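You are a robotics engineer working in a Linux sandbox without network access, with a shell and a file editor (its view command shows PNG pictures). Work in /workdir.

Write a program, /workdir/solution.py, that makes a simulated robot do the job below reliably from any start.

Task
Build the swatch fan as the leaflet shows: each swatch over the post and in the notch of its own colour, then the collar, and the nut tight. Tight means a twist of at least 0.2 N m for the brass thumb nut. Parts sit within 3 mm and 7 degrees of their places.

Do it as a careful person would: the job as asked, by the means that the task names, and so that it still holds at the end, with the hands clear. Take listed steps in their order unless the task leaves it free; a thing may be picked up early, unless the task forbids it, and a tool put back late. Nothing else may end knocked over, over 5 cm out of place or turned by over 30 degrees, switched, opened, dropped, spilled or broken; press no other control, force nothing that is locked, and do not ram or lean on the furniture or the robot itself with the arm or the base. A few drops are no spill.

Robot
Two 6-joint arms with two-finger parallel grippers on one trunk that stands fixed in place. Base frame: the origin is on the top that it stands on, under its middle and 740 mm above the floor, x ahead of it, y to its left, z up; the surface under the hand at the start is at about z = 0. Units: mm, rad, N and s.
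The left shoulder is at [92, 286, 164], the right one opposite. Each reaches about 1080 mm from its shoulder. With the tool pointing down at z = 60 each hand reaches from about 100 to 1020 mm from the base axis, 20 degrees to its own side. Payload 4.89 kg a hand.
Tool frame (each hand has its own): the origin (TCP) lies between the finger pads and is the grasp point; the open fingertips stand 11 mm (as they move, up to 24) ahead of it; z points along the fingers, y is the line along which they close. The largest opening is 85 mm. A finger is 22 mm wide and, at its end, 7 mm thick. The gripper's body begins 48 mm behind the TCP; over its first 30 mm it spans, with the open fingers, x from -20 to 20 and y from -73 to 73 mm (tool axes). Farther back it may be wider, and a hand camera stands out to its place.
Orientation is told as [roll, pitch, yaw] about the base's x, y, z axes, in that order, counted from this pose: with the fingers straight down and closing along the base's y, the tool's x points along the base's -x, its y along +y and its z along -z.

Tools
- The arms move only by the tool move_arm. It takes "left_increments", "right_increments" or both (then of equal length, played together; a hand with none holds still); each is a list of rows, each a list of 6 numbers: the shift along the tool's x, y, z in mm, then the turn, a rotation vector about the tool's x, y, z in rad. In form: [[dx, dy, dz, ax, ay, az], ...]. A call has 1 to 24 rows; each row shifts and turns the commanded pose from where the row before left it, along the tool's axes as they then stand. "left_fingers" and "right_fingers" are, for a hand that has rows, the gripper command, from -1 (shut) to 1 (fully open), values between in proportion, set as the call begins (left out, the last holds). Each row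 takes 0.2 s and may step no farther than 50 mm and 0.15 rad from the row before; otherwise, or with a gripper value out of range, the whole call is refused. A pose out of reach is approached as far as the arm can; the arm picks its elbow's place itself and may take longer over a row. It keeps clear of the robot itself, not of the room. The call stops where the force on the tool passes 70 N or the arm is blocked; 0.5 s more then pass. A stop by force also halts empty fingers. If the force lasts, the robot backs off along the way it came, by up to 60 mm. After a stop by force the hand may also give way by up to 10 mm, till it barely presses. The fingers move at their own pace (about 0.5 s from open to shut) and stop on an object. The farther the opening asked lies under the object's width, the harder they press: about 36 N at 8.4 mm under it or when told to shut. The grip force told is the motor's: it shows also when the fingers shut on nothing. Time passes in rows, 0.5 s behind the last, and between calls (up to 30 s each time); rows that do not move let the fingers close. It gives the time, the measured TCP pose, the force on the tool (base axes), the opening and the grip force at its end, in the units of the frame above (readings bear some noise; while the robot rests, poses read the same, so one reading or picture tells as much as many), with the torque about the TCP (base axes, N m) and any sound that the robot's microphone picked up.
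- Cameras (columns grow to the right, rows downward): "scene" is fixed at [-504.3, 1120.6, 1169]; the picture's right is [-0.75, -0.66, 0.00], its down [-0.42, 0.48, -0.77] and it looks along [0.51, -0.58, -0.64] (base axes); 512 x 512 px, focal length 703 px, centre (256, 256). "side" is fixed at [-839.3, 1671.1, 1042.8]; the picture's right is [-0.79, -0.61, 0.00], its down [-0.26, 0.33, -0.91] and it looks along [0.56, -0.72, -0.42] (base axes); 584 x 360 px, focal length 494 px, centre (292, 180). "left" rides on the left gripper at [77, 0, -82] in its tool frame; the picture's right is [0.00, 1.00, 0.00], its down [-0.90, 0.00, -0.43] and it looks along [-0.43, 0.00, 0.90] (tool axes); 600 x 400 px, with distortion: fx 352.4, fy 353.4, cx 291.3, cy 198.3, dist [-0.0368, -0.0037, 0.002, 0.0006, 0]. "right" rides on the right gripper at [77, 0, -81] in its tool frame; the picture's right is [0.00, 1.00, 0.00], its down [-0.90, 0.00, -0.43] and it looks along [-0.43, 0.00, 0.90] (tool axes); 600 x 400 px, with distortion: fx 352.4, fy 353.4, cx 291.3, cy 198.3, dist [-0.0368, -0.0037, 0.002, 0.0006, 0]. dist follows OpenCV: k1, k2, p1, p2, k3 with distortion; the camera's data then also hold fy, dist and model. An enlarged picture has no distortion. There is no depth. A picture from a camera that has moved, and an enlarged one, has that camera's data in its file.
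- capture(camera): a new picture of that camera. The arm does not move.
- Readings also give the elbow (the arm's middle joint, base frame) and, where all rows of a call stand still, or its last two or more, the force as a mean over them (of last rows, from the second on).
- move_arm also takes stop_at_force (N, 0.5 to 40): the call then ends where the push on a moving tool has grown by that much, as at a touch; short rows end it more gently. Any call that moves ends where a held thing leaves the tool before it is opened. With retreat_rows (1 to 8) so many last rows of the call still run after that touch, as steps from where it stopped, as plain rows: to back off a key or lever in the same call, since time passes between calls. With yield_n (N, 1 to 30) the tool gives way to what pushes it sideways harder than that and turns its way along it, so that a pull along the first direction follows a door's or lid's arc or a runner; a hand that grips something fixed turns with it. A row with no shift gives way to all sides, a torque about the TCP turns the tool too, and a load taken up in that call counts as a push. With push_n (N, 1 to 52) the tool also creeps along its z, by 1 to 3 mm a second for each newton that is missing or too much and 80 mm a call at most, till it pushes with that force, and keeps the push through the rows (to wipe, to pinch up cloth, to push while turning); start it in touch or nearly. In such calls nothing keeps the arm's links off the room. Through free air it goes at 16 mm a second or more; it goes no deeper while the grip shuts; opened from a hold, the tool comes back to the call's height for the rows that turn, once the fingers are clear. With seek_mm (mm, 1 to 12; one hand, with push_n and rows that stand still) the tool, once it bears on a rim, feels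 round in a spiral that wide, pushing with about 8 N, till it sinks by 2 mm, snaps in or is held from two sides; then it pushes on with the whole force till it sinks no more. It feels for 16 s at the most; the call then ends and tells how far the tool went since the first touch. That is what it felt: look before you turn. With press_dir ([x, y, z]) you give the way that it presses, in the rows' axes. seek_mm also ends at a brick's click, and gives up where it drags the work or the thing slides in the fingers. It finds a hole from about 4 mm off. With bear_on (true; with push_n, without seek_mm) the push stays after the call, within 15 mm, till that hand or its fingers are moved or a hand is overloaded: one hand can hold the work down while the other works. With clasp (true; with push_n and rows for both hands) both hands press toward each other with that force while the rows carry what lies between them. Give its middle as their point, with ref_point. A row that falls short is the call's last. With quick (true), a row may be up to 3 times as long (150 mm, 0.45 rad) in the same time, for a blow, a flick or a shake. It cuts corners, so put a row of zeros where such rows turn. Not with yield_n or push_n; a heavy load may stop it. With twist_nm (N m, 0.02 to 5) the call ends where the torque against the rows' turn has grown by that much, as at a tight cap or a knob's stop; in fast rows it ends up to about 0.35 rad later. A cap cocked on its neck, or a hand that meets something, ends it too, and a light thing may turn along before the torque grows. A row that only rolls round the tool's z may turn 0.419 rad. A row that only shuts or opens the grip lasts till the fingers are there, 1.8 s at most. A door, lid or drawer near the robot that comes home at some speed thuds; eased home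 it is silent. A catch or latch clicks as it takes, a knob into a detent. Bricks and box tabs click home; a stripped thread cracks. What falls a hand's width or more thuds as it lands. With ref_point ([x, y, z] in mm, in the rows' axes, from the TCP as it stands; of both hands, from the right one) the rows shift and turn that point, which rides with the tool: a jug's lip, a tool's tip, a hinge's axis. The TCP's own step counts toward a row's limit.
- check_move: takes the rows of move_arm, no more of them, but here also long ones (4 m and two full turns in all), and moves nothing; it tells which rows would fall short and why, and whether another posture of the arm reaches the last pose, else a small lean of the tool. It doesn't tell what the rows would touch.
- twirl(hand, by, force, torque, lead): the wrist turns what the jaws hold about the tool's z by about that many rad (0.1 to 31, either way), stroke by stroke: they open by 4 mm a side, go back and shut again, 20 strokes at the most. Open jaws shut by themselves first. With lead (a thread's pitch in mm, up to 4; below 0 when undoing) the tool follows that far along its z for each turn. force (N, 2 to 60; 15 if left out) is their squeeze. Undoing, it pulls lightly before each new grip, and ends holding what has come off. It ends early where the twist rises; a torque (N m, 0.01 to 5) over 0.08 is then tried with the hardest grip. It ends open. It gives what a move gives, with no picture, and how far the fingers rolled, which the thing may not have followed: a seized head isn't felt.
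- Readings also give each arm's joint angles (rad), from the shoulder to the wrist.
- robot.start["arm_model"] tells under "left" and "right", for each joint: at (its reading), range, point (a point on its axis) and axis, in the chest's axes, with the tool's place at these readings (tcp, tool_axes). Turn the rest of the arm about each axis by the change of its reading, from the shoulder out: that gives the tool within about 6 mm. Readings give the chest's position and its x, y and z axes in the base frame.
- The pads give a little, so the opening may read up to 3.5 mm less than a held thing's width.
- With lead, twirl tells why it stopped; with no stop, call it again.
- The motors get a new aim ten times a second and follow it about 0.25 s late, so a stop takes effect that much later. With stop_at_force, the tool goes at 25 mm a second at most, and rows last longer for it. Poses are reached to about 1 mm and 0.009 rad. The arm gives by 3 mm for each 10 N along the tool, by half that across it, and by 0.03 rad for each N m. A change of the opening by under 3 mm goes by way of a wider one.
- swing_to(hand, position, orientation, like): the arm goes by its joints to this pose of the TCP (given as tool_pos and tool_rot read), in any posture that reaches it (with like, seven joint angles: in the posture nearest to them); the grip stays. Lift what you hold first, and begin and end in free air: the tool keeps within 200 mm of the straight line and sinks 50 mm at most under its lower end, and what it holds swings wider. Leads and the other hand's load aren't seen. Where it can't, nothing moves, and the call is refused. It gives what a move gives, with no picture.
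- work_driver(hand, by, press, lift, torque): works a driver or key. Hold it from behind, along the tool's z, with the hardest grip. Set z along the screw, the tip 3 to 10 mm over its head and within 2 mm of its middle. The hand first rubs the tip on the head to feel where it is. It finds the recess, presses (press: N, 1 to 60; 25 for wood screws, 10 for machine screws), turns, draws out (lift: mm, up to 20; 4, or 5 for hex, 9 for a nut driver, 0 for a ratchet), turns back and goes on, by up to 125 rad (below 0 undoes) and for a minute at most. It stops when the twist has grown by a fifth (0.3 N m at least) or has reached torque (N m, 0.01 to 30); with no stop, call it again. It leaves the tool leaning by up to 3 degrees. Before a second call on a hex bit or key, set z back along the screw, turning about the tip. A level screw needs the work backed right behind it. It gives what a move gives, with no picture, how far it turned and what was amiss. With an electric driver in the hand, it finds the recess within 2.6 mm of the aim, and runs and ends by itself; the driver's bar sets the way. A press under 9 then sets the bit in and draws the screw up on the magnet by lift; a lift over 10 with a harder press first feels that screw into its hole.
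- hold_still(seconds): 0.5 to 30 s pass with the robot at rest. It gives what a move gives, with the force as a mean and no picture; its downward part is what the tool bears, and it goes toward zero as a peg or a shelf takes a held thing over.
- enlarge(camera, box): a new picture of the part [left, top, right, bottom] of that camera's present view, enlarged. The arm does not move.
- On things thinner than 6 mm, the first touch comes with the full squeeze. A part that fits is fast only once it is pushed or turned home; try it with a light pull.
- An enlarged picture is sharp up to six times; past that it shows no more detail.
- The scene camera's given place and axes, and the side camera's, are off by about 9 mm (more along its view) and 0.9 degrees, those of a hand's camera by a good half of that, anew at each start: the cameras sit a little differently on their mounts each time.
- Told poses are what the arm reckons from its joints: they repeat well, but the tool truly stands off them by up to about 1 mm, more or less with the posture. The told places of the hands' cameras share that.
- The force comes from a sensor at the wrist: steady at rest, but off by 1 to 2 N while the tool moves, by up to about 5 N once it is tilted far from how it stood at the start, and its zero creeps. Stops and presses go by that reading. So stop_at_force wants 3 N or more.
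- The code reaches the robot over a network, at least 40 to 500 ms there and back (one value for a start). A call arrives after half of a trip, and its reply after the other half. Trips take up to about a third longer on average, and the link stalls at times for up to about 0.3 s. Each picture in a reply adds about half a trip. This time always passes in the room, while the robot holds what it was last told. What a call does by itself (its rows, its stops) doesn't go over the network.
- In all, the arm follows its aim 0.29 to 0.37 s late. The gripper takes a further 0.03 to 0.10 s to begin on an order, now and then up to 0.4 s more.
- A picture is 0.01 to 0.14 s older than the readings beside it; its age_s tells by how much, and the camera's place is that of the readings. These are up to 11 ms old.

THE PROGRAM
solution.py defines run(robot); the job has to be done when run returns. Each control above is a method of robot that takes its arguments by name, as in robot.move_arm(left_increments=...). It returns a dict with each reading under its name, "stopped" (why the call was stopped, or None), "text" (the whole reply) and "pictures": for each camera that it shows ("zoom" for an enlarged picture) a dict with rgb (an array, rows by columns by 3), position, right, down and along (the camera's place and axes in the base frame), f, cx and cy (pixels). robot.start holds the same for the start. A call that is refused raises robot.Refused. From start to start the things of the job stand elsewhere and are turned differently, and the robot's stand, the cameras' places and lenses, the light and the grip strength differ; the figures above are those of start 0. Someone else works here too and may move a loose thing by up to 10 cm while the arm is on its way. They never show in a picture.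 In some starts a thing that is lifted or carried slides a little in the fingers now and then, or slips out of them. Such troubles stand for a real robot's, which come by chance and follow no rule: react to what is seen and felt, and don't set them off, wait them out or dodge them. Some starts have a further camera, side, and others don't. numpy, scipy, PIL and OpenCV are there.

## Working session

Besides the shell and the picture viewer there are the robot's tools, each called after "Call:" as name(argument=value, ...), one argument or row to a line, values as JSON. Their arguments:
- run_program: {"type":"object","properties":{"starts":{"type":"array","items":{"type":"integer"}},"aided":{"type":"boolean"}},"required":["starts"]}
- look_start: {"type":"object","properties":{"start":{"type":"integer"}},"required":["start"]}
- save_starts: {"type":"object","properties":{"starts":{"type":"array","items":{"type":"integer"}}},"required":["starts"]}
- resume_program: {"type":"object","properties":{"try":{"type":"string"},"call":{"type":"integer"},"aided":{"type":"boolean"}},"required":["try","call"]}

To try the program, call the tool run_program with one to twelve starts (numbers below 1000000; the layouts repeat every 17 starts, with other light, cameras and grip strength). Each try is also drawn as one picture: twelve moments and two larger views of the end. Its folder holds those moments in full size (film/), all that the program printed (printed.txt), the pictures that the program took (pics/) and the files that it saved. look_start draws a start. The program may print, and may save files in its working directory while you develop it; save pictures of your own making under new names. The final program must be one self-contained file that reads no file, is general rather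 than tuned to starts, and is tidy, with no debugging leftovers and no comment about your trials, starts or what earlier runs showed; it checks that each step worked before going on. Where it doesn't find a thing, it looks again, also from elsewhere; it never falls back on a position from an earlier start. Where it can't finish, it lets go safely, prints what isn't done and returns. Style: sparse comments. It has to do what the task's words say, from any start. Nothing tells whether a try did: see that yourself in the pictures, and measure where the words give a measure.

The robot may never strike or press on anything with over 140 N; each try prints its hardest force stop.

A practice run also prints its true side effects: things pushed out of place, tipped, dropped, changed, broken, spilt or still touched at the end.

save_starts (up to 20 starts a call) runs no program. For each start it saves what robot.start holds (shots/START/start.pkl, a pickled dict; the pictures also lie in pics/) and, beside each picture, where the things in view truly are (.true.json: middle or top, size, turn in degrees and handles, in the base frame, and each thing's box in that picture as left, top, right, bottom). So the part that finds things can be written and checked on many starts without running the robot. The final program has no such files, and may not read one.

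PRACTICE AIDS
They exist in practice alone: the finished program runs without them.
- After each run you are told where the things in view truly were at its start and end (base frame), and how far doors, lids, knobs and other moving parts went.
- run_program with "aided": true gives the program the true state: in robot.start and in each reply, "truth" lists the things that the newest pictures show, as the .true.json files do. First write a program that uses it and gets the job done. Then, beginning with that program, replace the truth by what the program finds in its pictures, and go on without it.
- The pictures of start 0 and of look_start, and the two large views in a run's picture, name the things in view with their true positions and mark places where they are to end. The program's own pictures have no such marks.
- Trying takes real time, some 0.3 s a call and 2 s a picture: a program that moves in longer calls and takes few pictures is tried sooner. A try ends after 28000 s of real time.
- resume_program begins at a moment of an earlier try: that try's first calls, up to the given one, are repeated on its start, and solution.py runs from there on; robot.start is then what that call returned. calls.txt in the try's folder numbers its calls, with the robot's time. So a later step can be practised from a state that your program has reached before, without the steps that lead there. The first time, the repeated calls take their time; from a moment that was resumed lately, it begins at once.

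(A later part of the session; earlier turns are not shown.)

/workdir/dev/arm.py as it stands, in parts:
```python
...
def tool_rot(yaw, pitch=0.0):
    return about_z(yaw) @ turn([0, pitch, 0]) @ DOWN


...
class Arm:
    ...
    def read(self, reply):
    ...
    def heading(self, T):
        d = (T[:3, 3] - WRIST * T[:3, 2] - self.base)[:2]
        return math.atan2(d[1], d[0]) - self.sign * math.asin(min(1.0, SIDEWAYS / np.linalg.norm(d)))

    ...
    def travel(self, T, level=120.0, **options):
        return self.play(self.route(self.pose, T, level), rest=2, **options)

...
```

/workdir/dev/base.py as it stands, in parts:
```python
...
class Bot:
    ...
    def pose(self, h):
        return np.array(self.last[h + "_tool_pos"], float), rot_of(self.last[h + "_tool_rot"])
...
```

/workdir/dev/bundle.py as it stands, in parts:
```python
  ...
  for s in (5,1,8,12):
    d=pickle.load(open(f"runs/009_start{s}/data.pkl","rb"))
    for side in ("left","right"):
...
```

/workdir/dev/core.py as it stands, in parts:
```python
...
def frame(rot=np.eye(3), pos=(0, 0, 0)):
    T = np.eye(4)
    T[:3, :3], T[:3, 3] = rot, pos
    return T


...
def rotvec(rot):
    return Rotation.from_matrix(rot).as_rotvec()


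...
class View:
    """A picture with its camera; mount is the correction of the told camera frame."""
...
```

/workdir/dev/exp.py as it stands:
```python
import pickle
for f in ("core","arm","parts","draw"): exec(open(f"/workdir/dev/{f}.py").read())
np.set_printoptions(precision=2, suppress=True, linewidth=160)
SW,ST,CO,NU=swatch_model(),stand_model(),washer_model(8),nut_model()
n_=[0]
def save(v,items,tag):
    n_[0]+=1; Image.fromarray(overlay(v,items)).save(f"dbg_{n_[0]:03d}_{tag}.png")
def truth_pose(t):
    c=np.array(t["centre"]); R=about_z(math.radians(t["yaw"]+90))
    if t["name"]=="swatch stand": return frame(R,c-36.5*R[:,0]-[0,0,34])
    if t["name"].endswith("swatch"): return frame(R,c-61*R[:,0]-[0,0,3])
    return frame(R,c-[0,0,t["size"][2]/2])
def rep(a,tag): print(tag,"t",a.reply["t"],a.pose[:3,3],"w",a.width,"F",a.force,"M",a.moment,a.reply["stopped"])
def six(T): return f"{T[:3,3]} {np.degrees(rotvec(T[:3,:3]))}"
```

Call:
run_program(
  starts=[6,11],
  aided=true,
)

```text
start 6: the program ran to its end; ended at 65 s after 37 calls; force stops 0; side effects: fan red is still touched; picture: runs/010_start6/film.png
truly, at the start (base frame, mm): swatch stand middle [419.0, 40.0, 40.0], turned -100.0 degrees; red swatch middle [382.0, -177.0, 18.0], turned -92.0 degrees; orange swatch middle [400.0, 263.0, 18.0], turned -92.0 degrees; yellow swatch middle [378.0, -297.0, 18.0], turned -92.0 degrees; green swatch middle [402.0, 323.0, 18.0], turned -92.0 degrees; blue swatch middle [380.0, -237.0, 18.0], turned -92.0 degrees; purple swatch middle [398.0, 203.0, 18.0], turned -92.0 degrees; steel collar middle [432.0, 378.0, 10.0], turned -124.0 degrees; brass thumb nut middle [260.0, 59.0, 13.0], turned -18.0 degrees; swatch fan leaflet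 middle [645.0, 55.0, 133.0], turned -89.0 degrees; grey work board middle [359.0, 14.0, 8.0], turned -92.0 degrees; folded purple t-shirt middle [271.0, 808.0, 29.0], turned -89.0 degrees; folded purple t-shirt middle [278.0, 811.0, 9.0], turned -91.0 degrees
truly, at the end (base frame, mm): swatch stand middle [346.0, 71.0, 40.0], turned -100.0 degrees; red swatch middle [427.0, 86.0, 47.0], turned -49.0 degrees; orange swatch middle [400.0, 263.0, 18.0], turned -92.0 degrees; yellow swatch middle [378.0, -297.0, 18.0], turned -92.0 degrees; green swatch middle [402.0, 323.0, 18.0], turned -92.0 degrees; blue swatch middle [380.0, -237.0, 18.0], turned -92.0 degrees; purple swatch middle [398.0, 203.0, 18.0], turned -92.0 degrees; steel collar middle [432.0, 378.0, 10.0], turned -124.0 degrees; brass thumb nut middle [260.0, 59.0, 13.0], turned -18.0 degrees; grey work board middle [359.0, 14.0, 8.0], turned -92.0 degrees; swatch fan leaflet middle [645.0, 55.0, 133.0], turned -89.0 degrees; folded purple t-shirt middle [271.0, 808.0, 29.0], turned -89.0 degrees; folded purple t-shirt middle [278.0, 811.0, 9.0], turned -91.0 degrees
cam 0.9687156329552332
[ 2.68 -3.37 -8.19] [0.67 0.36 0.32] [-0.17 -0.12  0.  ]
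stand [381.83  46.45   7.15] [ 0.99  0.09 -9.33] 0.30627292883409074
===== red [ 321.48 -174.31   15.86] [ 0.01 -0.08 -2.42] 0.7520570517786033
down t 41.0 [ 373.96 -176.93   38.8 ] w 23.9 F [-0.4  0.1  0. ] M [ 0.   -0.06  0.01] None
shut t 42.7 [ 373.96 -176.93   38.8 ] w 12.0 F [-0.6 -0.4  0.1] M [ 0.07 -0.08  0.02] None
 held lift [ 0.24 -0.65  0.05] [-0.04 -0.03  0.24] 0.79 12.0
 held aside [ 0.15 -0.57  0.33] [-0.01  0.08  0.29] 0.84 12.0
 stand moved [-0.46 -0.   -0.  ] [ 0.   -0.    0.03] 0.12 post [0.31 0.17 0.  ] 0.16
 settle 0.3794920523751628
 to 62.0 t 61.9 [421.91  78.71  92.2 ] w 12.0 F [-0.3 -0.6  0.3] M [ 0.07 -0.06  0.01] None
   part at [-0.12 -0.95 44.05] [-0.08  0.26  0.27]
 to 22.0 t 64.8 [420.71  80.61  67.6 ] w 12.0 F [ 0.   0.3 -0.1] M [-0.01  0.01  0.01] stopped in row 11 (right hand): the force on the tool changed by as much as was asked; the commanded pose now lies on the row's line, as far along as the tool got
   part at [-0.07  0.94 19.42] [-0.08  0.26  0.27]
STUCK

start 11: the program ran to its end; ended at 57 s after 36 calls; force stops 0; side effects: fan red is still touched; picture: runs/010_start11/film.png
truly, at the start (base frame, mm): swatch stand middle [267.0, -37.0, 40.0], turned -180.0 degrees; red swatch middle [374.0, -277.0, 18.0], turned -90.0 degrees; orange swatch middle [372.0, 163.0, 18.0], turned -90.0 degrees; yellow swatch middle [375.0, -397.0, 18.0], turned -90.0 degrees; green swatch middle [372.0, 223.0, 18.0], turned -90.0 degrees; blue swatch middle [375.0, -337.0, 18.0], turned -90.0 degrees; purple swatch middle [373.0, 103.0, 18.0], turned -90.0 degrees; steel collar middle [450.0, -55.0, 10.0], turned 180.0 degrees; brass thumb nut middle [460.0, -211.0, 13.0], turned -106.0 degrees; swatch fan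 leaflet middle [624.0, -97.0, 133.0], turned -85.0 degrees; grey work board middle [342.0, -87.0, 8.0], turned -90.0 degrees
truly, at the end (base frame, mm): swatch stand middle [267.0, -37.0, 40.0], turned -180.0 degrees; red swatch middle [314.0, -39.0, 60.0], turned -130.0 degrees; orange swatch middle [372.0, 163.0, 18.0], turned -90.0 degrees; yellow swatch middle [375.0, -397.0, 18.0], turned -90.0 degrees; green swatch middle [372.0, 223.0, 18.0], turned -90.0 degrees; blue swatch middle [375.0, -337.0, 18.0], turned -90.0 degrees; purple swatch middle [373.0, 103.0, 18.0], turned -90.0 degrees; steel collar middle [450.0, -55.0, 10.0], turned 180.0 degrees; brass thumb nut middle [460.0, -211.0, 13.0], turned -106.0 degrees; grey work board middle [342.0, -87.0, 8.0], turned -90.0 degrees; folded purple t-shirt middle [272.0, 708.0, 29.0], turned -89.0 degrees; folded purple t-shirt middle [279.0, 711.0, 9.0], turned -91.0 degrees; swatch fan leaflet middle [624.0, -97.0, 133.0], turned -85.0 degrees
cam 0.976701968554723
[-0.27  5.52 -5.49] [0.24 0.07 0.13] [-0.06  0.09  0.  ]
stand [267.56  -0.29   6.23] [  0.35   0.13 -90.14] 0.28630357937732487
===== red [ 313.17 -277.43   15.58] [ 0.01 -0.09  0.14] 0.7601525724239697
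down t 37.2 [ 365.56 -277.61   38.5 ] w 24.1 F [-0.2 -0.1  0.6] M [ 0.02 -0.04  0.01] None
shut t 38.7 [ 365.56 -277.71   38.5 ] w 11.9 F [-0.7 -0.1  0.1] M [ 0.02 -0.1   0.  ] None
 held lift [ 0.12 -0.24  0.05] [ 0.1  -0.47 -0.05] 0.74 11.9
 held aside [ 0.09 -0.2   0.28] [ 0.16 -0.27 -0.16] 0.74 11.9
 stand moved [ 0.29 -0.64  0.03] [-0.   -0.03  0.13] 0.48 post [-0.1   0.01 -0.  ] 0.65
 settle 0.6347202366418868
 to 62.0 t 55.5 [307.11 -34.37  90.1 ] w 11.9 F [ 0.  -0.2  0.3] M [ 0.02 -0.02  0.  ] None
   part at [ 0.09  0.28 43.42] [-0.08 -0.11 -0.01]
 to 22.0 t 57.2 [307.21 -33.87  79.7 ] w 11.9 F [ 0.2 -0.8  0.7] M [0.   0.   0.03] stopped in row 6 (right hand): the force on the tool changed by as much as was asked; the commanded pose now lies on the row's line, as far along as the tool got
   part at [-0.14  0.68 33.01] [-0.08 -0.11 -0.01]
STUCK
```

```bash
cd /workdir; cp solution.py dev/x_insert.py; cat > solution.py <<'E'
exec(open("/workdir/dev/exp.py").read())
inv=np.linalg.inv
def run(robot):
    arms={s:Arm(robot,s) for s in ("left","right")}
    a,o=arms["right"],arms["left"]
    print("start nominal",six(a.nominal))
    r=robot.capture(camera="right"); print(r.keys(), r["text"]); print({k:v for k,v in r["pictures"]["right"].items() if k!="rgb"})
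    o.travel(frame(tool_rot(0.5),[400,600,220]),level=290)
    for yaw in (2.0,-1.0,0.5):
        a.travel(frame(tool_rot(yaw),[330,-30,200]),level=200)
        print("nominal",six(inv(a.pose)@View(robot.capture(camera="right")["pictures"]["right"]).told), a.pose[:3,3])
    print(a.reply["text"]); print(a.reply["pictures"].keys())
    a.travel(frame(tool_rot(0.9),[330,-30,200]),level=200)
    P0=a.pose.copy(); cmd=np.zeros(3)
    def go(d,n=1,rest=1,**k):
        nonlocal cmd
        d=np.array(d,float); cmd=cmd+d*n
        a.read(robot.move_arm(right_increments=[[*d,0,0,0]]*n+[[0]*6]*rest,**k))
        D=inv(P0)@a.pose
        print("cmd",cmd,"err",D[:3,3]-cmd,np.degrees(rotvec(D[:3,:3])),a.reply["stopped"] or "",a.reply["t"])
    print("heading",a.heading(a.pose),"yaw .9")
    go([0,0,0],rest=5); go([0,0,0],rest=20)
    for ax in range(3):
        print("axis",ax)
        for sgn,n in ((1,6),(-1,12),(1,6)):
            for i in range(n): go(np.eye(3)[ax]*sgn*.4)
    print("descents")
    for i in range(3): go([0,0,-10],1)
    for i in range(8): go([0,0,1],4)
    for i in range(3): go([0,0,-10],1)
    for i in range(4): go([0,0,3],3,stop_at_force=3)
    go([0,0,0],rest=20)
E
```

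```text
(no output)
```

Call:
run_program(
  starts=[11],
  aided=true,
)

```text
start 11: the program ran to its end; ended at 137 s after 103 calls; force stops 0; side effects: none; picture: runs/011_start11/film.png
truly, at the start (base frame, mm): swatch stand middle [267.0, -37.0, 40.0], turned -180.0 degrees; red swatch middle [374.0, -277.0, 18.0], turned -90.0 degrees; orange swatch middle [372.0, 163.0, 18.0], turned -90.0 degrees; yellow swatch middle [375.0, -397.0, 18.0], turned -90.0 degrees; green swatch middle [372.0, 223.0, 18.0], turned -90.0 degrees; blue swatch middle [375.0, -337.0, 18.0], turned -90.0 degrees; purple swatch middle [373.0, 103.0, 18.0], turned -90.0 degrees; steel collar middle [450.0, -55.0, 10.0], turned 180.0 degrees; brass thumb nut middle [460.0, -211.0, 13.0], turned -106.0 degrees; swatch fan leaflet middle [624.0, -97.0, 133.0], turned -85.0 degrees; grey work board middle [342.0, -87.0, 8.0], turned -90.0 degrees
truly, at the end (base frame, mm): swatch stand middle [267.0, -37.0, 40.0], turned -180.0 degrees; red swatch middle [374.0, -277.0, 18.0], turned -90.0 degrees; orange swatch middle [372.0, 163.0, 18.0], turned -90.0 degrees; yellow swatch middle [375.0, -397.0, 18.0], turned -90.0 degrees; green swatch middle [372.0, 223.0, 18.0], turned -90.0 degrees; blue swatch middle [375.0, -337.0, 18.0], turned -90.0 degrees; purple swatch middle [373.0, 103.0, 18.0], turned -90.0 degrees; steel collar middle [450.0, -55.0, 10.0], turned 180.0 degrees; brass thumb nut middle [460.0, -211.0, 13.0], turned -106.0 degrees; grey work board middle [342.0, -87.0, 8.0], turned -90.0 degrees; folded purple t-shirt middle [272.0, 708.0, 29.0], turned -89.0 degrees; folded purple t-shirt middle [279.0, 711.0, 9.0], turned -91.0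 degrees; swatch fan leaflet middle [624.0, -97.0, 133.0], turned -85.0 degrees
-0.5 ] [0. 0. 0.]  84.0
cmd [-0.  -0.   1.6] err [ 0.05 -0.42 -0.9 ] [0. 0. 0.]  85.1
cmd [-0. -0.  2.] err [-0.03 -0.36 -0.3 ] [0. 0. 0.]  86.2
cmd [-0.  -0.   2.4] err [ 0.11 -0.34 -0.7 ] [0. 0. 0.]  87.2
cmd [-0. -0.  2.] err [ 0.11 -0.34 -0.3 ] [0. 0. 0.]  88.3
cmd [-0.  -0.   1.6] err [ 0.05 -0.42  0.1 ] [0. 0. 0.]  89.4
cmd [-0.  -0.   1.2] err [ 0.02 -0.14 -0.3 ] [0. 0. 0.]  90.5
cmd [-0.  -0.   0.8] err [ 0.02 -0.14  0.1 ] [0. 0. 0.]  91.5
cmd [-0.  -0.   0.4] err [-0.03 -0.36 -0.7 ] [0. 0. 0.]  92.6
cmd [-0. -0.  0.] err [-0.03 -0.36 -0.2 ] [0. 0. 0.]  93.7
cmd [-0.  -0.  -0.4] err [-0.03 -0.36  0.2 ] [0. 0. 0.]  94.8
cmd [-0.  -0.  -0.8] err [ 0.19 -0.41 -0.4 ] [0. 0. 0.]  95.8
cmd [-0.  -0.  -1.2] err [ 0.19 -0.41 -0.  ] [0. 0. 0.]  96.9
cmd [-0.  -0.  -1.6] err [ 0.11 -0.34 -0.7 ] [0. 0. 0.]  98.0
cmd [-0. -0. -2.] err [ 0.11 -0.34 -0.3 ] [0. 0. 0.]  99.1
cmd [-0.  -0.  -2.4] err [ 0.11 -0.34  0.1 ] [0. 0. 0.]  100.2
cmd [-0. -0. -2.] err [ 0.11 -0.34 -0.3 ] [0. 0. 0.]  101.2
cmd [-0.  -0.  -1.6] err [ 0.11 -0.34 -0.7 ] [0. 0. 0.]  102.3
cmd [-0.  -0.  -1.2] err [ 0.11 -0.34 -0.  ] [0. 0. 0.]  103.4
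cmd [-0.  -0.  -0.8] err [ 0.11 -0.34 -0.4 ] [0. 0. 0.]  104.5
cmd [-0.  -0.  -0.4] err [ 0.11 -0.34 -0.8 ] [0. 0. 0.]  105.5
cmd [-0. -0. -0.] err [-0.17 -0.38 -0.1 ] [0. 0. 0.]  106.6
descents
cmd [ -0.  -0. -10.] err [ 0.16 -0.12 -0.4 ] [0. 0. 0.]  107.7
cmd [ -0.  -0. -20.] err [ 0.44 -0.09 -0.3 ] [0. 0. 0.]  108.8
cmd [ -0.  -0. -30.] err [ 0.33 -0.39 -0.8 ] [0. 0. 0.]  109.8
cmd [ -0.  -0. -26.] err [ 0.25 -0.33 -0.4 ] [0. 0. 0.]  111.5
cmd [ -0.  -0. -22.] err [ 0.31 -0.25  0.  ] [0. 0. 0.]  113.2
cmd [ -0.  -0. -18.] err [ 0.17 -0.26 -1.  ] [0. 0. 0.]  114.9
cmd [ -0.  -0. -14.] err [ 0.25 -0.33 -0.5 ] [0. 0. 0.]  116.5
cmd [ -0.  -0. -10.] err [ 0.17 -0.26 -0.1 ] [0. 0. 0.]  118.2
cmd [-0. -0. -6.] err [ 0.27 -0.47  0.4 ] [0. 0. 0.]  119.9
cmd [-0. -0. -2.] err [ 0.45 -0.23 -0.5 ] [0. 0. 0.]  121.5
cmd [-0. -0.  2.] err [-0.09 -0.44 -0.4 ] [0. 0. 0.]  123.2
cmd [-0. -0. -8.] err [ 0.27 -0.47 -0.2 ] [0. 0. 0.]  124.3
cmd [ -0.  -0. -18.] err [ 0.25 -0.33 -0.7 ] [0. 0. 0.]  125.4
cmd [ -0.  -0. -28.] err [ 0.27 -0.47 -0.2 ] [0. 0. 0.]  126.4
cmd [ -0.  -0. -19.] err [ 0.61 -0.36 -0.3 ] [0. 0. 0.]  127.9
cmd [ -0.  -0. -10.] err [ 0.3  -0.75 -0.9 ] [0. 0. 0.]  129.4
cmd [-0. -0. -1.] err [ 0.53 -0.3  -0.5 ] [0. 0. 0.]  130.9
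cmd [-0. -0.  8.] err [ 0.19 -0.41  0.  ] [0. 0. 0.]  132.3
cmd [-0. -0.  8.] err [ 0.13 -0.48  0.  ] [0. 0. 0.]  137.2
```

```bash
cd /workdir; cat runs/011_start11/printed.txt
```

```text
start nominal [ 77.2   0.5 -82.3] [-20.02 -20.04  88.37]
dict_keys(['stopped', 'text', 'taken', 'truth', 'pictures']) taken
{'position': array([ 448.4, -195.7,  333. ]), 'right': array([-0.,  1.,  0.]), 'down': array([0.9 , 0.  , 0.43]), 'along': array([ 0.43,  0.  , -0.9 ]), 'f': 352.4, 'cx': 291.3, 'cy': 198.3, 'fy': 353.4, 'dist': array([-0.04, -0.  ,  0.  ,  0.  ,  0.  ]), 'model': 'radial', 'age_s': 0.028}
nominal [ 76.41   0.08 -82.15] [-19.87 -19.99  88.33] [330.3 -30.5 199.6]
nominal [ 77.64  -0.35 -82.2 ] [-20.05 -19.98  88.32] [329.7 -30.4 199.5]
nominal [ 76.9    0.57 -82.5 ] [-19.96 -20.07  88.35] [329.8 -29.9 200.1]
t: 20.1
left_tool_pos: [399.9, 599.6, 219.6]
left_tool_rot: [0.002, 0.0, 0.499]
left_force: [0.2, -0.2, -0.2]
left_mean force: [0.04, -0.19, 0.09]
left_moment: [0.04, 0.03, 0.0]
left_width: 85.3
left_gripper_force: 0.2
left_joint angles: [-0.841, -0.276, 0.0, 2.135, 1.859, 1.573, -0.344]
left_elbow: [-11.9, 328.9, 573.0]
right_tool_pos: [329.8, -29.9, 200.1]
right_tool_rot: [0.0, 0.0, 0.499]
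right_force: [0.0, -0.2, 0.0]
right_mean force: [-0.02, -0.11, 0.0]
right_moment: [0.03, -0.02, 0.01]
right_width: 85.3
right_gripper_force: 0.1
right_joint angles: [0.679, -0.019, 0.0, 1.974, 1.955, 1.571, 0.18]
right_elbow: [49.1, -419.9, 589.0]
right joints allow a turn about the tool's z of: [2.793, -3.142]
chest position: [-0.0, 0.0, 164.0]
chest axes: [[1.0, 0.0, 0.0], [0.0, 1.0, 0.0], [0.0, 0.0, 1.0]]
dict_keys([])
heading 0.6808409760960534 yaw .9
cmd [0. 0. 0.] err [0. 0. 0.] [0. 0. 0.]  24.3
cmd [0. 0. 0.] err [0. 0. 0.] [0. 0. 0.]  29.2
axis 0
cmd [0.4 0.  0. ] err [-0.4  0.   0. ] [0. 0. 0.]  30.3
cmd [0.8 0.  0. ] err [ 0.15 -0.25 -0.1 ] [0. 0. 0.]  31.4
cmd [1.2 0.  0. ] err [-0.25 -0.25  0.  ] [0. 0. 0.]  32.4
cmd [1.6 0.  0. ] err [ 0.43 -0.34  0.1 ] [0. 0. 0.]  33.5
cmd [2. 0. 0.] err [ 0.03 -0.34  0.1 ] [0. 0. 0.]  34.6
cmd [2.4 0.  0. ] err [-0.37 -0.34  0.1 ] [0. 0. 0.]  35.6
cmd [2. 0. 0.] err [ 0.03 -0.34  0.1 ] [0. 0. 0.]  36.7
cmd [1.6 0.  0. ] err [ 0.43 -0.34  0.1 ] [0. 0. 0.]  37.8
cmd [1.2 0.  0. ] err [ 0.83 -0.34  0.1 ] [0. 0. 0.]  38.9
cmd [0.8 0.  0. ] err [-0.03 -0.48 -0.2 ] [0. 0. 0.]  40.0
cmd [0.4 0.  0. ] err [ 0.37 -0.48 -0.2 ] [0. 0. 0.]  41.0
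cmd [0. 0. 0.] err [-0.19 -0.23  0.2 ] [0. 0. 0.]  42.1
cmd [-0.4  0.   0. ] err [ 0.21 -0.23  0.1 ] [0. 0. 0.]  43.2
cmd [-0.8  0.   0. ] err [ 0.61 -0.23  0.1 ] [0. 0. 0.]  44.2
cmd [-1.2  0.   0. ] err [ 0.14 -0.05  0.2 ] [0. 0. 0.]  45.3
cmd [-1.6  0.   0. ] err [ 0.54 -0.05  0.2 ] [0. 0. 0.]  46.4
cmd [-2.  0.  0.] err [-0.34 -0.69  0.  ] [0. 0. 0.]  47.5
cmd [-2.4  0.   0. ] err [ 0.06 -0.69  0.  ] [0. 0. 0.]  48.5
cmd [-2.  0.  0.] err [-0.34 -0.69  0.  ] [0. 0. 0.]  49.6
cmd [-1.6  0.   0. ] err [-0.74 -0.69  0.  ] [0. 0. 0.]  50.7
cmd [-1.2  0.   0. ] err [ 0.2  -1.25  0.1 ] [0. 0. 0.]  51.7
cmd [-0.8  0.   0. ] err [-0.2  -1.25  0.2 ] [0. 0. 0.]  52.8
cmd [-0.4  0.   0. ] err [ 0.29 -0.3   0.2 ] [0. 0. 0.]  53.9
cmd [-0.  0.  0.] err [-0.11 -0.3   0.2 ] [0. 0. 0.]  55.0
axis 1
cmd [-0.   0.4  0. ] err [-0.11 -0.7   0.2 ] [0. 0. 0.]  56.0
cmd [-0.   0.8  0. ] err [-0.11 -1.1   0.2 ] [0. 0. 0.]  57.1
cmd [-0.   1.2  0. ] err [ 0.04 -0.34 -0.6 ] [0. 0. 0.]  58.2
cmd [-0.   1.6  0. ] err [ 0.04 -0.74 -0.6 ] [0. 0. 0.]  59.3
cmd [-0.  2.  0.] err [ 0.23 -0.27 -0.6 ] [0. 0. 0.]  60.4
cmd [-0.   2.4  0. ] err [ 0.23 -0.67 -0.6 ] [0. 0. 0.]  61.5
cmd [-0.  2.  0.] err [ 0.23 -0.27 -0.6 ] [0. 0. 0.]  62.5
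cmd [-0.   1.6  0. ] err [ 0.14 -0.94 -0.5 ] [0. 0. 0.]  63.6
cmd [-0.   1.2  0. ] err [ 0.14 -0.54 -0.5 ] [0. 0. 0.]  64.7
cmd [-0.   0.8  0. ] err [ 0.14 -0.14 -0.5 ] [0. 0. 0.]  65.8
cmd [-0.   0.4  0. ] err [-0.12 -0.56 -0.5 ] [0. 0. 0.]  66.8
cmd [-0.  0.  0.] err [-0.14 -0.02 -0.5 ] [0. 0. 0.]  67.9
cmd [-0.  -0.4  0. ] err [-0.06 -0.96 -0.4 ] [0. 0. 0.]  69.0
cmd [-0.  -0.8  0. ] err [-0.06 -0.56 -0.4 ] [0. 0. 0.]  70.0
cmd [-0.  -1.2  0. ] err [-0.06 -0.16 -0.4 ] [0. 0. 0.]  71.1
cmd [-0.  -1.6  0. ] err [-0.18 -0.56 -0.1 ] [0. 0. 0.]  72.2
cmd [-0. -2.  0.] err [-0.18 -0.16 -0.1 ] [0. 0. 0.]  73.3
cmd [-0.  -2.4  0. ] err [-0.57 -0.73 -0.4 ] [0. 0. 0.]  74.3
cmd [-0. -2.  0.] err [-0.4  -0.11 -0.3 ] [0. 0. 0.]  75.4
cmd [-0.  -1.6  0. ] err [-0.4  -0.51 -0.3 ] [0. 0. 0.]  76.5
cmd [-0.  -1.2  0. ] err [-0.4  -0.91 -0.3 ] [0. 0. 0.]  77.6
cmd [-0.  -0.8  0. ] err [-0.22 -0.43 -0.4 ] [0. 0. 0.]  78.7
cmd [-0.  -0.4  0. ] err [-0.22 -0.83 -0.4 ] [0. 0. 0.]  79.7
cmd [-0. -0.  0.] err [-0.06 -0.08 -0.2 ] [0. 0. 0.]  80.8
axis 2
cmd [-0.  -0.   0.4] err [-0.06 -0.08 -0.6 ] [0. 0. 0.]  81.9
cmd [-0.  -0.   0.8] err [ 0.05 -0.42 -0.1 ] [0. 0. 0.]  83.0
cmd [-0.  -0.   1.2] err [ 0.05 -0.42 -0.5 ] [0. 0. 0.]  84.0
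cmd [-0.  -0.   1.6] err [ 0.05 -0.42 -0.9 ] [0. 0. 0.]  85.1
cmd [-0. -0.  2.] err [-0.03 -0.36 -0.3 ] [0. 0. 0.]  86.2
cmd [-0.  -0.   2.4] err [ 0.11 -0.34 -0.7 ] [0. 0. 0.]  87.2
cmd [-0. -0.  2.] err [ 0.11 -0.34 -0.3 ] [0. 0. 0.]  88.3
cmd [-0.  -0.   1.6] err [ 0.05 -0.42  0.1 ] [0. 0. 0.]  89.4
cmd [-0.  -0.   1.2] err [ 0.02 -0.14 -0.3 ] [0. 0. 0.]  90.5
cmd [-0.  -0.   0.8] err [ 0.02 -0.14  0.1 ] [0. 0. 0.]  91.5
cmd [-0.  -0.   0.4] err [-0.03 -0.36 -0.7 ] [0. 0. 0.]  92.6
cmd [-0. -0.  0.] err [-0.03 -0.36 -0.2 ] [0. 0. 0.]  93.7
cmd [-0.  -0.  -0.4] err [-0.03 -0.36  0.2 ] [0. 0. 0.]  94.8
cmd [-0.  -0.  -0.8] err [ 0.19 -0.41 -0.4 ] [0. 0. 0.]  95.8
cmd [-0.  -0.  -1.2] err [ 0.19 -0.41 -0.  ] [0. 0. 0.]  96.9
cmd [-0.  -0.  -1.6] err [ 0.11 -0.34 -0.7 ] [0. 0. 0.]  98.0
cmd [-0. -0. -2.] err [ 0.11 -0.34 -0.3 ] [0. 0. 0.]  99.1
cmd [-0.  -0.  -2.4] err [ 0.11 -0.34  0.1 ] [0. 0. 0.]  100.2
cmd [-0. -0. -2.] err [ 0.11 -0.34 -0.3 ] [0. 0. 0.]  101.2
cmd [-0.  -0.  -1.6] err [ 0.11 -0.34 -0.7 ] [0. 0. 0.]  102.3
cmd [-0.  -0.  -1.2] err [ 0.11 -0.34 -0.  ] [0. 0. 0.]  103.4
cmd [-0.  -0.  -0.8] err [ 0.11 -0.34 -0.4 ] [0. 0. 0.]  104.5
cmd [-0.  -0.  -0.4] err [ 0.11 -0.34 -0.8 ] [0. 0. 0.]  105.5
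cmd [-0. -0. -0.] err [-0.17 -0.38 -0.1 ] [0. 0. 0.]  106.6
descents
cmd [ -0.  -0. -10.] err [ 0.16 -0.12 -0.4 ] [0. 0. 0.]  107.7
cmd [ -0.  -0. -20.] err [ 0.44 -0.09 -0.3 ] [0. 0. 0.]  108.8
cmd [ -0.  -0. -30.] err [ 0.33 -0.39 -0.8 ] [0. 0. 0.]  109.8
cmd [ -0.  -0. -26.] err [ 0.25 -0.33 -0.4 ] [0. 0. 0.]  111.5
cmd [ -0.  -0. -22.] err [ 0.31 -0.25  0.  ] [0. 0. 0.]  113.2
cmd [ -0.  -0. -18.] err [ 0.17 -0.26 -1.  ] [0. 0. 0.]  114.9
cmd [ -0.  -0. -14.] err [ 0.25 -0.33 -0.5 ] [0. 0. 0.]  116.5
cmd [ -0.  -0. -10.] err [ 0.17 -0.26 -0.1 ] [0. 0. 0.]  118.2
cmd [-0. -0. -6.] err [ 0.27 -0.47  0.4 ] [0. 0. 0.]  119.9
cmd [-0. -0. -2.] err [ 0.45 -0.23 -0.5 ] [0. 0. 0.]  121.5
cmd [-0. -0.  2.] err [-0.09 -0.44 -0.4 ] [0. 0. 0.]  123.2
cmd [-0. -0. -8.] err [ 0.27 -0.47 -0.2 ] [0. 0. 0.]  124.3
cmd [ -0.  -0. -18.] err [ 0.25 -0.33 -0.7 ] [0. 0. 0.]  125.4
cmd [ -0.  -0. -28.] err [ 0.27 -0.47 -0.2 ] [0. 0. 0.]  126.4
cmd [ -0.  -0. -19.] err [ 0.61 -0.36 -0.3 ] [0. 0. 0.]  127.9
cmd [ -0.  -0. -10.] err [ 0.3  -0.75 -0.9 ] [0. 0. 0.]  129.4
cmd [-0. -0. -1.] err [ 0.53 -0.3  -0.5 ] [0. 0. 0.]  130.9
cmd [-0. -0.  8.] err [ 0.19 -0.41  0.  ] [0. 0. 0.]  132.3
cmd [-0. -0.  8.] err [ 0.13 -0.48  0.  ] [0. 0. 0.]  137.2
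```

```bash
cd /workdir; cat > /tmp/t.py <<'E'
exec(open("/workdir/dev/exp.py").read())
for s in (5,1,8,12):
    d=pickle.load(open(f"runs/009_start{s}/data.pkl","rb"))
    for side in ("left","right"):
        cams=[View(pic).told for k,pic,t,_ in d[side]["views"] if k<2]; N=d[side]["camera"]
        tools=[c@np.linalg.inv(N) for c in cams]
        A=np.vstack([np.c_[np.eye(2),-t[:2,:2]] for t in tools]); b=np.concatenate([t[:2,3] for t in tools]); x=np.linalg.lstsq(A,b,rcond=None)[0]
        print(s,side,six(N),N[:2,3]-x[2:])
print(repr(pic["position"].tolist()),pic["right"].tolist(),pic["along"].tolist())
N=[]
for s in range(17):
    r=type("R",(),{})(); r.start=pickle.load(open(f"shots/{s}/start.pkl","rb"))
    for side in ("left","right"): n=Arm(r,side).nominal; N.append(np.r_[n[:3,3],np.degrees(rotvec(n[:3,:3]))])
N=np.array(N); print(N.mean(0),N.std(0),N[::2].mean(0),N[1::2].mean(0))
E
python3 /tmp/t.py
cat > solution.py <<'E'
exec(open("/workdir/dev/exp.py").read())
inv=np.linalg.inv
def run(robot):
    arms={s:Arm(robot,s) for s in ("left","right")}
    a,o=arms["right"],arms["left"]
    o.travel(frame(tool_rot(0.5),[400,600,220]),level=290)
    a.travel(frame(tool_rot(0.9),[330,-30,200]),level=200)
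    cam=lambda: View(robot.enlarge(camera="right",box=[250,150,350,216])["pictures"]["zoom"]).told@inv(a.nominal)
    P0=a.pose.copy(); C0=cam(); cmd=np.zeros(3)
    def go(d,n=1,rest=1,**k):
        nonlocal cmd
        d=np.array(d,float); cmd=cmd+d*n
        a.read(robot.move_arm(right_increments=[[*d,0,0,0]]*n+[[0]*6]*rest,**k))
        D=inv(P0)@a.pose; C=inv(C0)@cam()
        print("cmd",cmd,"err",D[:3,3]-cmd,"cam",C[:3,3]-cmd,np.degrees(rotvec(C[:3,:3])),a.reply["stopped"] or "",a.reply["t"])
    for ax in range(2):
        for sgn,n in ((1,3),(-1,5),(1,2)):
            for i in range(n): go(np.eye(3)[ax]*sgn*.3)
    go([0,0,-30],1)
    for i in range(4): go([0,0,3],3,stop_at_force=3)
    go([0,25,0]); go([0,-25,0]); go([25,0,0]); go([-25,0,0],rest=0)
E
```

```text
5 left [ 77.2   0.7 -80.9] [-20.04 -20.04  88.41] [76.97  0.09]
5 right [ 76.44   0.7  -82.45] [-19.96 -19.98  88.4 ] [76.84 -0.04]
1 left [ 75.54  -0.2  -80.15] [-19.82 -19.94  88.37] [76.18  0.07]
1 right [ 76.36  -0.76 -82.25] [-19.84 -20.04  88.4 ] [76.77  0.12]
8 left [ 77.    -0.81 -81.2 ] [-20.08 -19.94  88.38] [76.98 -0.11]
8 right [ 77.4   -0.85 -82.3 ] [-20.06 -19.94  88.35] [76.92 -0.09]
12 left [ 77.6   -0.09 -81.1 ] [-19.94 -20.02  88.37] [76.84  0.07]
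12 right [ 77.3   0.2 -82.3] [-19.97 -20.01  88.37] [76.93  0.04]Traceback (most recent call last):
  File "/tmp/t.py", line 9, in <module>
    print(repr(pic["position"].tolist()),pic["right"].tolist(),pic["along"].tolist())
               ^^^
NameError: name 'pic' is not defined
```

Call:
run_program(
  starts=[11],
  aided=true,
)

```text
start 11: the program ran to its end; ended at 44 s after 61 calls; force stops 0; side effects: none; picture: runs/012_start11/film.png
truly, at the start (base frame, mm): swatch stand middle [267.0, -37.0, 40.0], turned -180.0 degrees; red swatch middle [374.0, -277.0, 18.0], turned -90.0 degrees; orange swatch middle [372.0, 163.0, 18.0], turned -90.0 degrees; yellow swatch middle [375.0, -397.0, 18.0], turned -90.0 degrees; green swatch middle [372.0, 223.0, 18.0], turned -90.0 degrees; blue swatch middle [375.0, -337.0, 18.0], turned -90.0 degrees; purple swatch middle [373.0, 103.0, 18.0], turned -90.0 degrees; steel collar middle [450.0, -55.0, 10.0], turned 180.0 degrees; brass thumb nut middle [460.0, -211.0, 13.0], turned -106.0 degrees; swatch fan leaflet middle [624.0, -97.0, 133.0], turned -85.0 degrees; grey work board middle [342.0, -87.0, 8.0], turned -90.0 degrees
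truly, at the end (base frame, mm): swatch stand middle [267.0, -37.0, 40.0], turned -180.0 degrees; red swatch middle [374.0, -277.0, 18.0], turned -90.0 degrees; orange swatch middle [372.0, 163.0, 18.0], turned -90.0 degrees; yellow swatch middle [375.0, -397.0, 18.0], turned -90.0 degrees; green swatch middle [372.0, 223.0, 18.0], turned -90.0 degrees; blue swatch middle [375.0, -337.0, 18.0], turned -90.0 degrees; purple swatch middle [373.0, 103.0, 18.0], turned -90.0 degrees; steel collar middle [450.0, -55.0, 10.0], turned 180.0 degrees; brass thumb nut middle [460.0, -211.0, 13.0], turned -106.0 degrees; grey work board middle [342.0, -87.0, 8.0], turned -90.0 degrees; folded purple t-shirt middle [272.0, 708.0, 29.0], turned -89.0 degrees; folded purple t-shirt middle [279.0, 711.0, 9.0], turned -91.0 degrees; swatch fan leaflet middle [624.0, -97.0, 133.0], turned -85.0 degrees
8 -0.  ] cam [-0.6  -0.02  0.  ] [0.01 0.   0.01]  9.4
cmd [0.9 0.  0. ] err [ 0.04 -0.11  0.3 ] cam [0.15 0.14 0.01] [0.01 0.   0.03]  10.6
cmd [0.6 0.  0. ] err [ 0.4  -0.03  0.3 ] cam [0.46 0.14 0.02] [0.01 0.01 0.03]  11.8
cmd [0.3 0.  0. ] err [-0.22 -0.06  0.  ] cam [-0.29  0.07 -0.08] [0.02 0.02 0.03]  13.0
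cmd [-0.  0.  0.] err [ 0.08 -0.06  0.  ] cam [ 0.01  0.07 -0.08] [0.02 0.02 0.03]  14.2
cmd [-0.3  0.   0. ] err [ 0.38 -0.06  0.  ] cam [ 0.3   0.07 -0.08] [0.02 0.01 0.03]  15.4
cmd [-0.6  0.   0. ] err [-0.46 -0.05  0.1 ] cam [-0.54  0.24  0.03] [0.01 0.02 0.03]  16.6
cmd [-0.3  0.   0. ] err [-0.68 -0.11  0.1 ] cam [-0.77  0.18  0.02] [0.01 0.02 0.03]  17.8
cmd [-0.  0.  0.] err [-0.  -0.   0.2] cam [-0.03  0.08 -0.01] [ 0.02 -0.01  0.03]  19.0
cmd [-0.   0.3  0. ] err [-0.  -0.3  0.2] cam [-0.02 -0.22 -0.01] [ 0.01 -0.01  0.03]  20.4
cmd [-0.   0.6  0. ] err [-0.  -0.6  0.2] cam [-0.02 -0.52 -0.01] [ 0.02 -0.    0.03]  21.6
cmd [-0.   0.9  0. ] err [ 0.06 -0.82  0.2 ] cam [-0.02 -0.81 -0.01] [ 0.02 -0.01  0.02]  22.8
cmd [-0.   0.6  0. ] err [-0.07  0.6   0.3 ] cam [ 0.15  0.47 -0.  ] [ 0.03 -0.    0.03]  24.0
cmd [-0.   0.3  0. ] err [ 0.08 -0.36  0.3 ] cam [ 0.02 -0.23  0.03] [0.03 0.02 0.03]  25.2
cmd [-0. -0.  0.] err [0.14 0.02 0.3 ] cam [0.02 0.07 0.03] [0.03 0.02 0.03]  26.4
cmd [-0.  -0.3  0. ] err [0.08 0.24 0.3 ] cam [ 0.01  0.36 -0.08] [0.03 0.02 0.03]  27.6
cmd [-0.  -0.6  0. ] err [-0.04 -0.26 -0.7 ] cam [-0.01 -0.52 -1.09] [0.04 0.01 0.04]  28.8
cmd [-0.  -0.3  0. ] err [-0.04 -0.56 -0.7 ] cam [-0.01 -0.82 -1.09] [0.04 0.01 0.04]  30.0
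cmd [-0. -0.  0.] err [-0.15  0.13 -0.7 ] cam [ 0.21  0.02 -1.  ] [0.03 0.   0.03]  31.3
cmd [ -0.  -0. -30.] err [ 0.06 -0.02 -0.2 ] cam [ 0.1  -0.06 -0.42] [ 0.03 -0.01  0.03]  32.5
cmd [ -0.  -0. -21.] err [-0.1  -0.19 -0.  ] cam [-0.08  0.19 -0.49] [0.03 0.01 0.04]  34.1
cmd [ -0.  -0. -12.] err [-0.23 -0.01 -0.4 ] cam [-0.15 -0.03 -0.78] [0.02 0.01 0.04]  35.7
cmd [-0. -0. -3.] err [-0.22 -0.45  0.1 ] cam [-0.51 -0.01 -0.25] [0.04 0.04 0.03]  37.3
cmd [-0. -0.  6.] err [-0.5  -0.14 -0.7 ] cam [-0.38 -0.07 -0.91] [ 0.03 -0.    0.04]  38.9
cmd [-0. 25.  6.] err [-0.56 -0.31 -0.05] cam [-0.5  -0.31 -0.76] [0.05 0.02 0.01]  40.1
cmd [-0.  0.  6.] err [-0.18  0.11 -0.7 ] cam [-0.31  0.27 -0.93] [ 0.01 -0.02  0.04]  41.3
cmd [25.  0.  6.] err [ 0.08 -0.42 -0.1 ] cam [ 0.08 -0.12 -0.44] [ 0.02 -0.02  0.05]  42.5
cmd [0. 0. 6.] err [ 0.06 -0.71 -0.3 ] cam [ 0.09 -0.61 -0.68] [0.04 0.09 0.04]  43.5
```

```bash
cd /workdir; cat runs/012_start11/printed.txt
```

```text
cmd [0.3 0.  0. ] err [-0.36 -0.08 -0.  ] cam [-0.3  -0.02  0.  ] [0.01 0.   0.01]  8.2
cmd [0.6 0.  0. ] err [-0.66 -0.08 -0.  ] cam [-0.6  -0.02  0.  ] [0.01 0.   0.01]  9.4
cmd [0.9 0.  0. ] err [ 0.04 -0.11  0.3 ] cam [0.15 0.14 0.01] [0.01 0.   0.03]  10.6
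cmd [0.6 0.  0. ] err [ 0.4  -0.03  0.3 ] cam [0.46 0.14 0.02] [0.01 0.01 0.03]  11.8
cmd [0.3 0.  0. ] err [-0.22 -0.06  0.  ] cam [-0.29  0.07 -0.08] [0.02 0.02 0.03]  13.0
cmd [-0.  0.  0.] err [ 0.08 -0.06  0.  ] cam [ 0.01  0.07 -0.08] [0.02 0.02 0.03]  14.2
cmd [-0.3  0.   0. ] err [ 0.38 -0.06  0.  ] cam [ 0.3   0.07 -0.08] [0.02 0.01 0.03]  15.4
cmd [-0.6  0.   0. ] err [-0.46 -0.05  0.1 ] cam [-0.54  0.24  0.03] [0.01 0.02 0.03]  16.6
cmd [-0.3  0.   0. ] err [-0.68 -0.11  0.1 ] cam [-0.77  0.18  0.02] [0.01 0.02 0.03]  17.8
cmd [-0.  0.  0.] err [-0.  -0.   0.2] cam [-0.03  0.08 -0.01] [ 0.02 -0.01  0.03]  19.0
cmd [-0.   0.3  0. ] err [-0.  -0.3  0.2] cam [-0.02 -0.22 -0.01] [ 0.01 -0.01  0.03]  20.4
cmd [-0.   0.6  0. ] err [-0.  -0.6  0.2] cam [-0.02 -0.52 -0.01] [ 0.02 -0.    0.03]  21.6
cmd [-0.   0.9  0. ] err [ 0.06 -0.82  0.2 ] cam [-0.02 -0.81 -0.01] [ 0.02 -0.01  0.02]  22.8
cmd [-0.   0.6  0. ] err [-0.07  0.6   0.3 ] cam [ 0.15  0.47 -0.  ] [ 0.03 -0.    0.03]  24.0
cmd [-0.   0.3  0. ] err [ 0.08 -0.36  0.3 ] cam [ 0.02 -0.23  0.03] [0.03 0.02 0.03]  25.2
cmd [-0. -0.  0.] err [0.14 0.02 0.3 ] cam [0.02 0.07 0.03] [0.03 0.02 0.03]  26.4
cmd [-0.  -0.3  0. ] err [0.08 0.24 0.3 ] cam [ 0.01  0.36 -0.08] [0.03 0.02 0.03]  27.6
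cmd [-0.  -0.6  0. ] err [-0.04 -0.26 -0.7 ] cam [-0.01 -0.52 -1.09] [0.04 0.01 0.04]  28.8
cmd [-0.  -0.3  0. ] err [-0.04 -0.56 -0.7 ] cam [-0.01 -0.82 -1.09] [0.04 0.01 0.04]  30.0
cmd [-0. -0.  0.] err [-0.15  0.13 -0.7 ] cam [ 0.21  0.02 -1.  ] [0.03 0.   0.03]  31.3
cmd [ -0.  -0. -30.] err [ 0.06 -0.02 -0.2 ] cam [ 0.1  -0.06 -0.42] [ 0.03 -0.01  0.03]  32.5
cmd [ -0.  -0. -21.] err [-0.1  -0.19 -0.  ] cam [-0.08  0.19 -0.49] [0.03 0.01 0.04]  34.1
cmd [ -0.  -0. -12.] err [-0.23 -0.01 -0.4 ] cam [-0.15 -0.03 -0.78] [0.02 0.01 0.04]  35.7
cmd [-0. -0. -3.] err [-0.22 -0.45  0.1 ] cam [-0.51 -0.01 -0.25] [0.04 0.04 0.03]  37.3
cmd [-0. -0.  6.] err [-0.5  -0.14 -0.7 ] cam [-0.38 -0.07 -0.91] [ 0.03 -0.    0.04]  38.9
cmd [-0. 25.  6.] err [-0.56 -0.31 -0.05] cam [-0.5  -0.31 -0.76] [0.05 0.02 0.01]  40.1
cmd [-0.  0.  6.] err [-0.18  0.11 -0.7 ] cam [-0.31  0.27 -0.93] [ 0.01 -0.02  0.04]  41.3
cmd [25.  0.  6.] err [ 0.08 -0.42 -0.1 ] cam [ 0.08 -0.12 -0.44] [ 0.02 -0.02  0.05]  42.5
cmd [0. 0. 6.] err [ 0.06 -0.71 -0.3 ] cam [ 0.09 -0.61 -0.68] [0.04 0.09 0.04]  43.5
```

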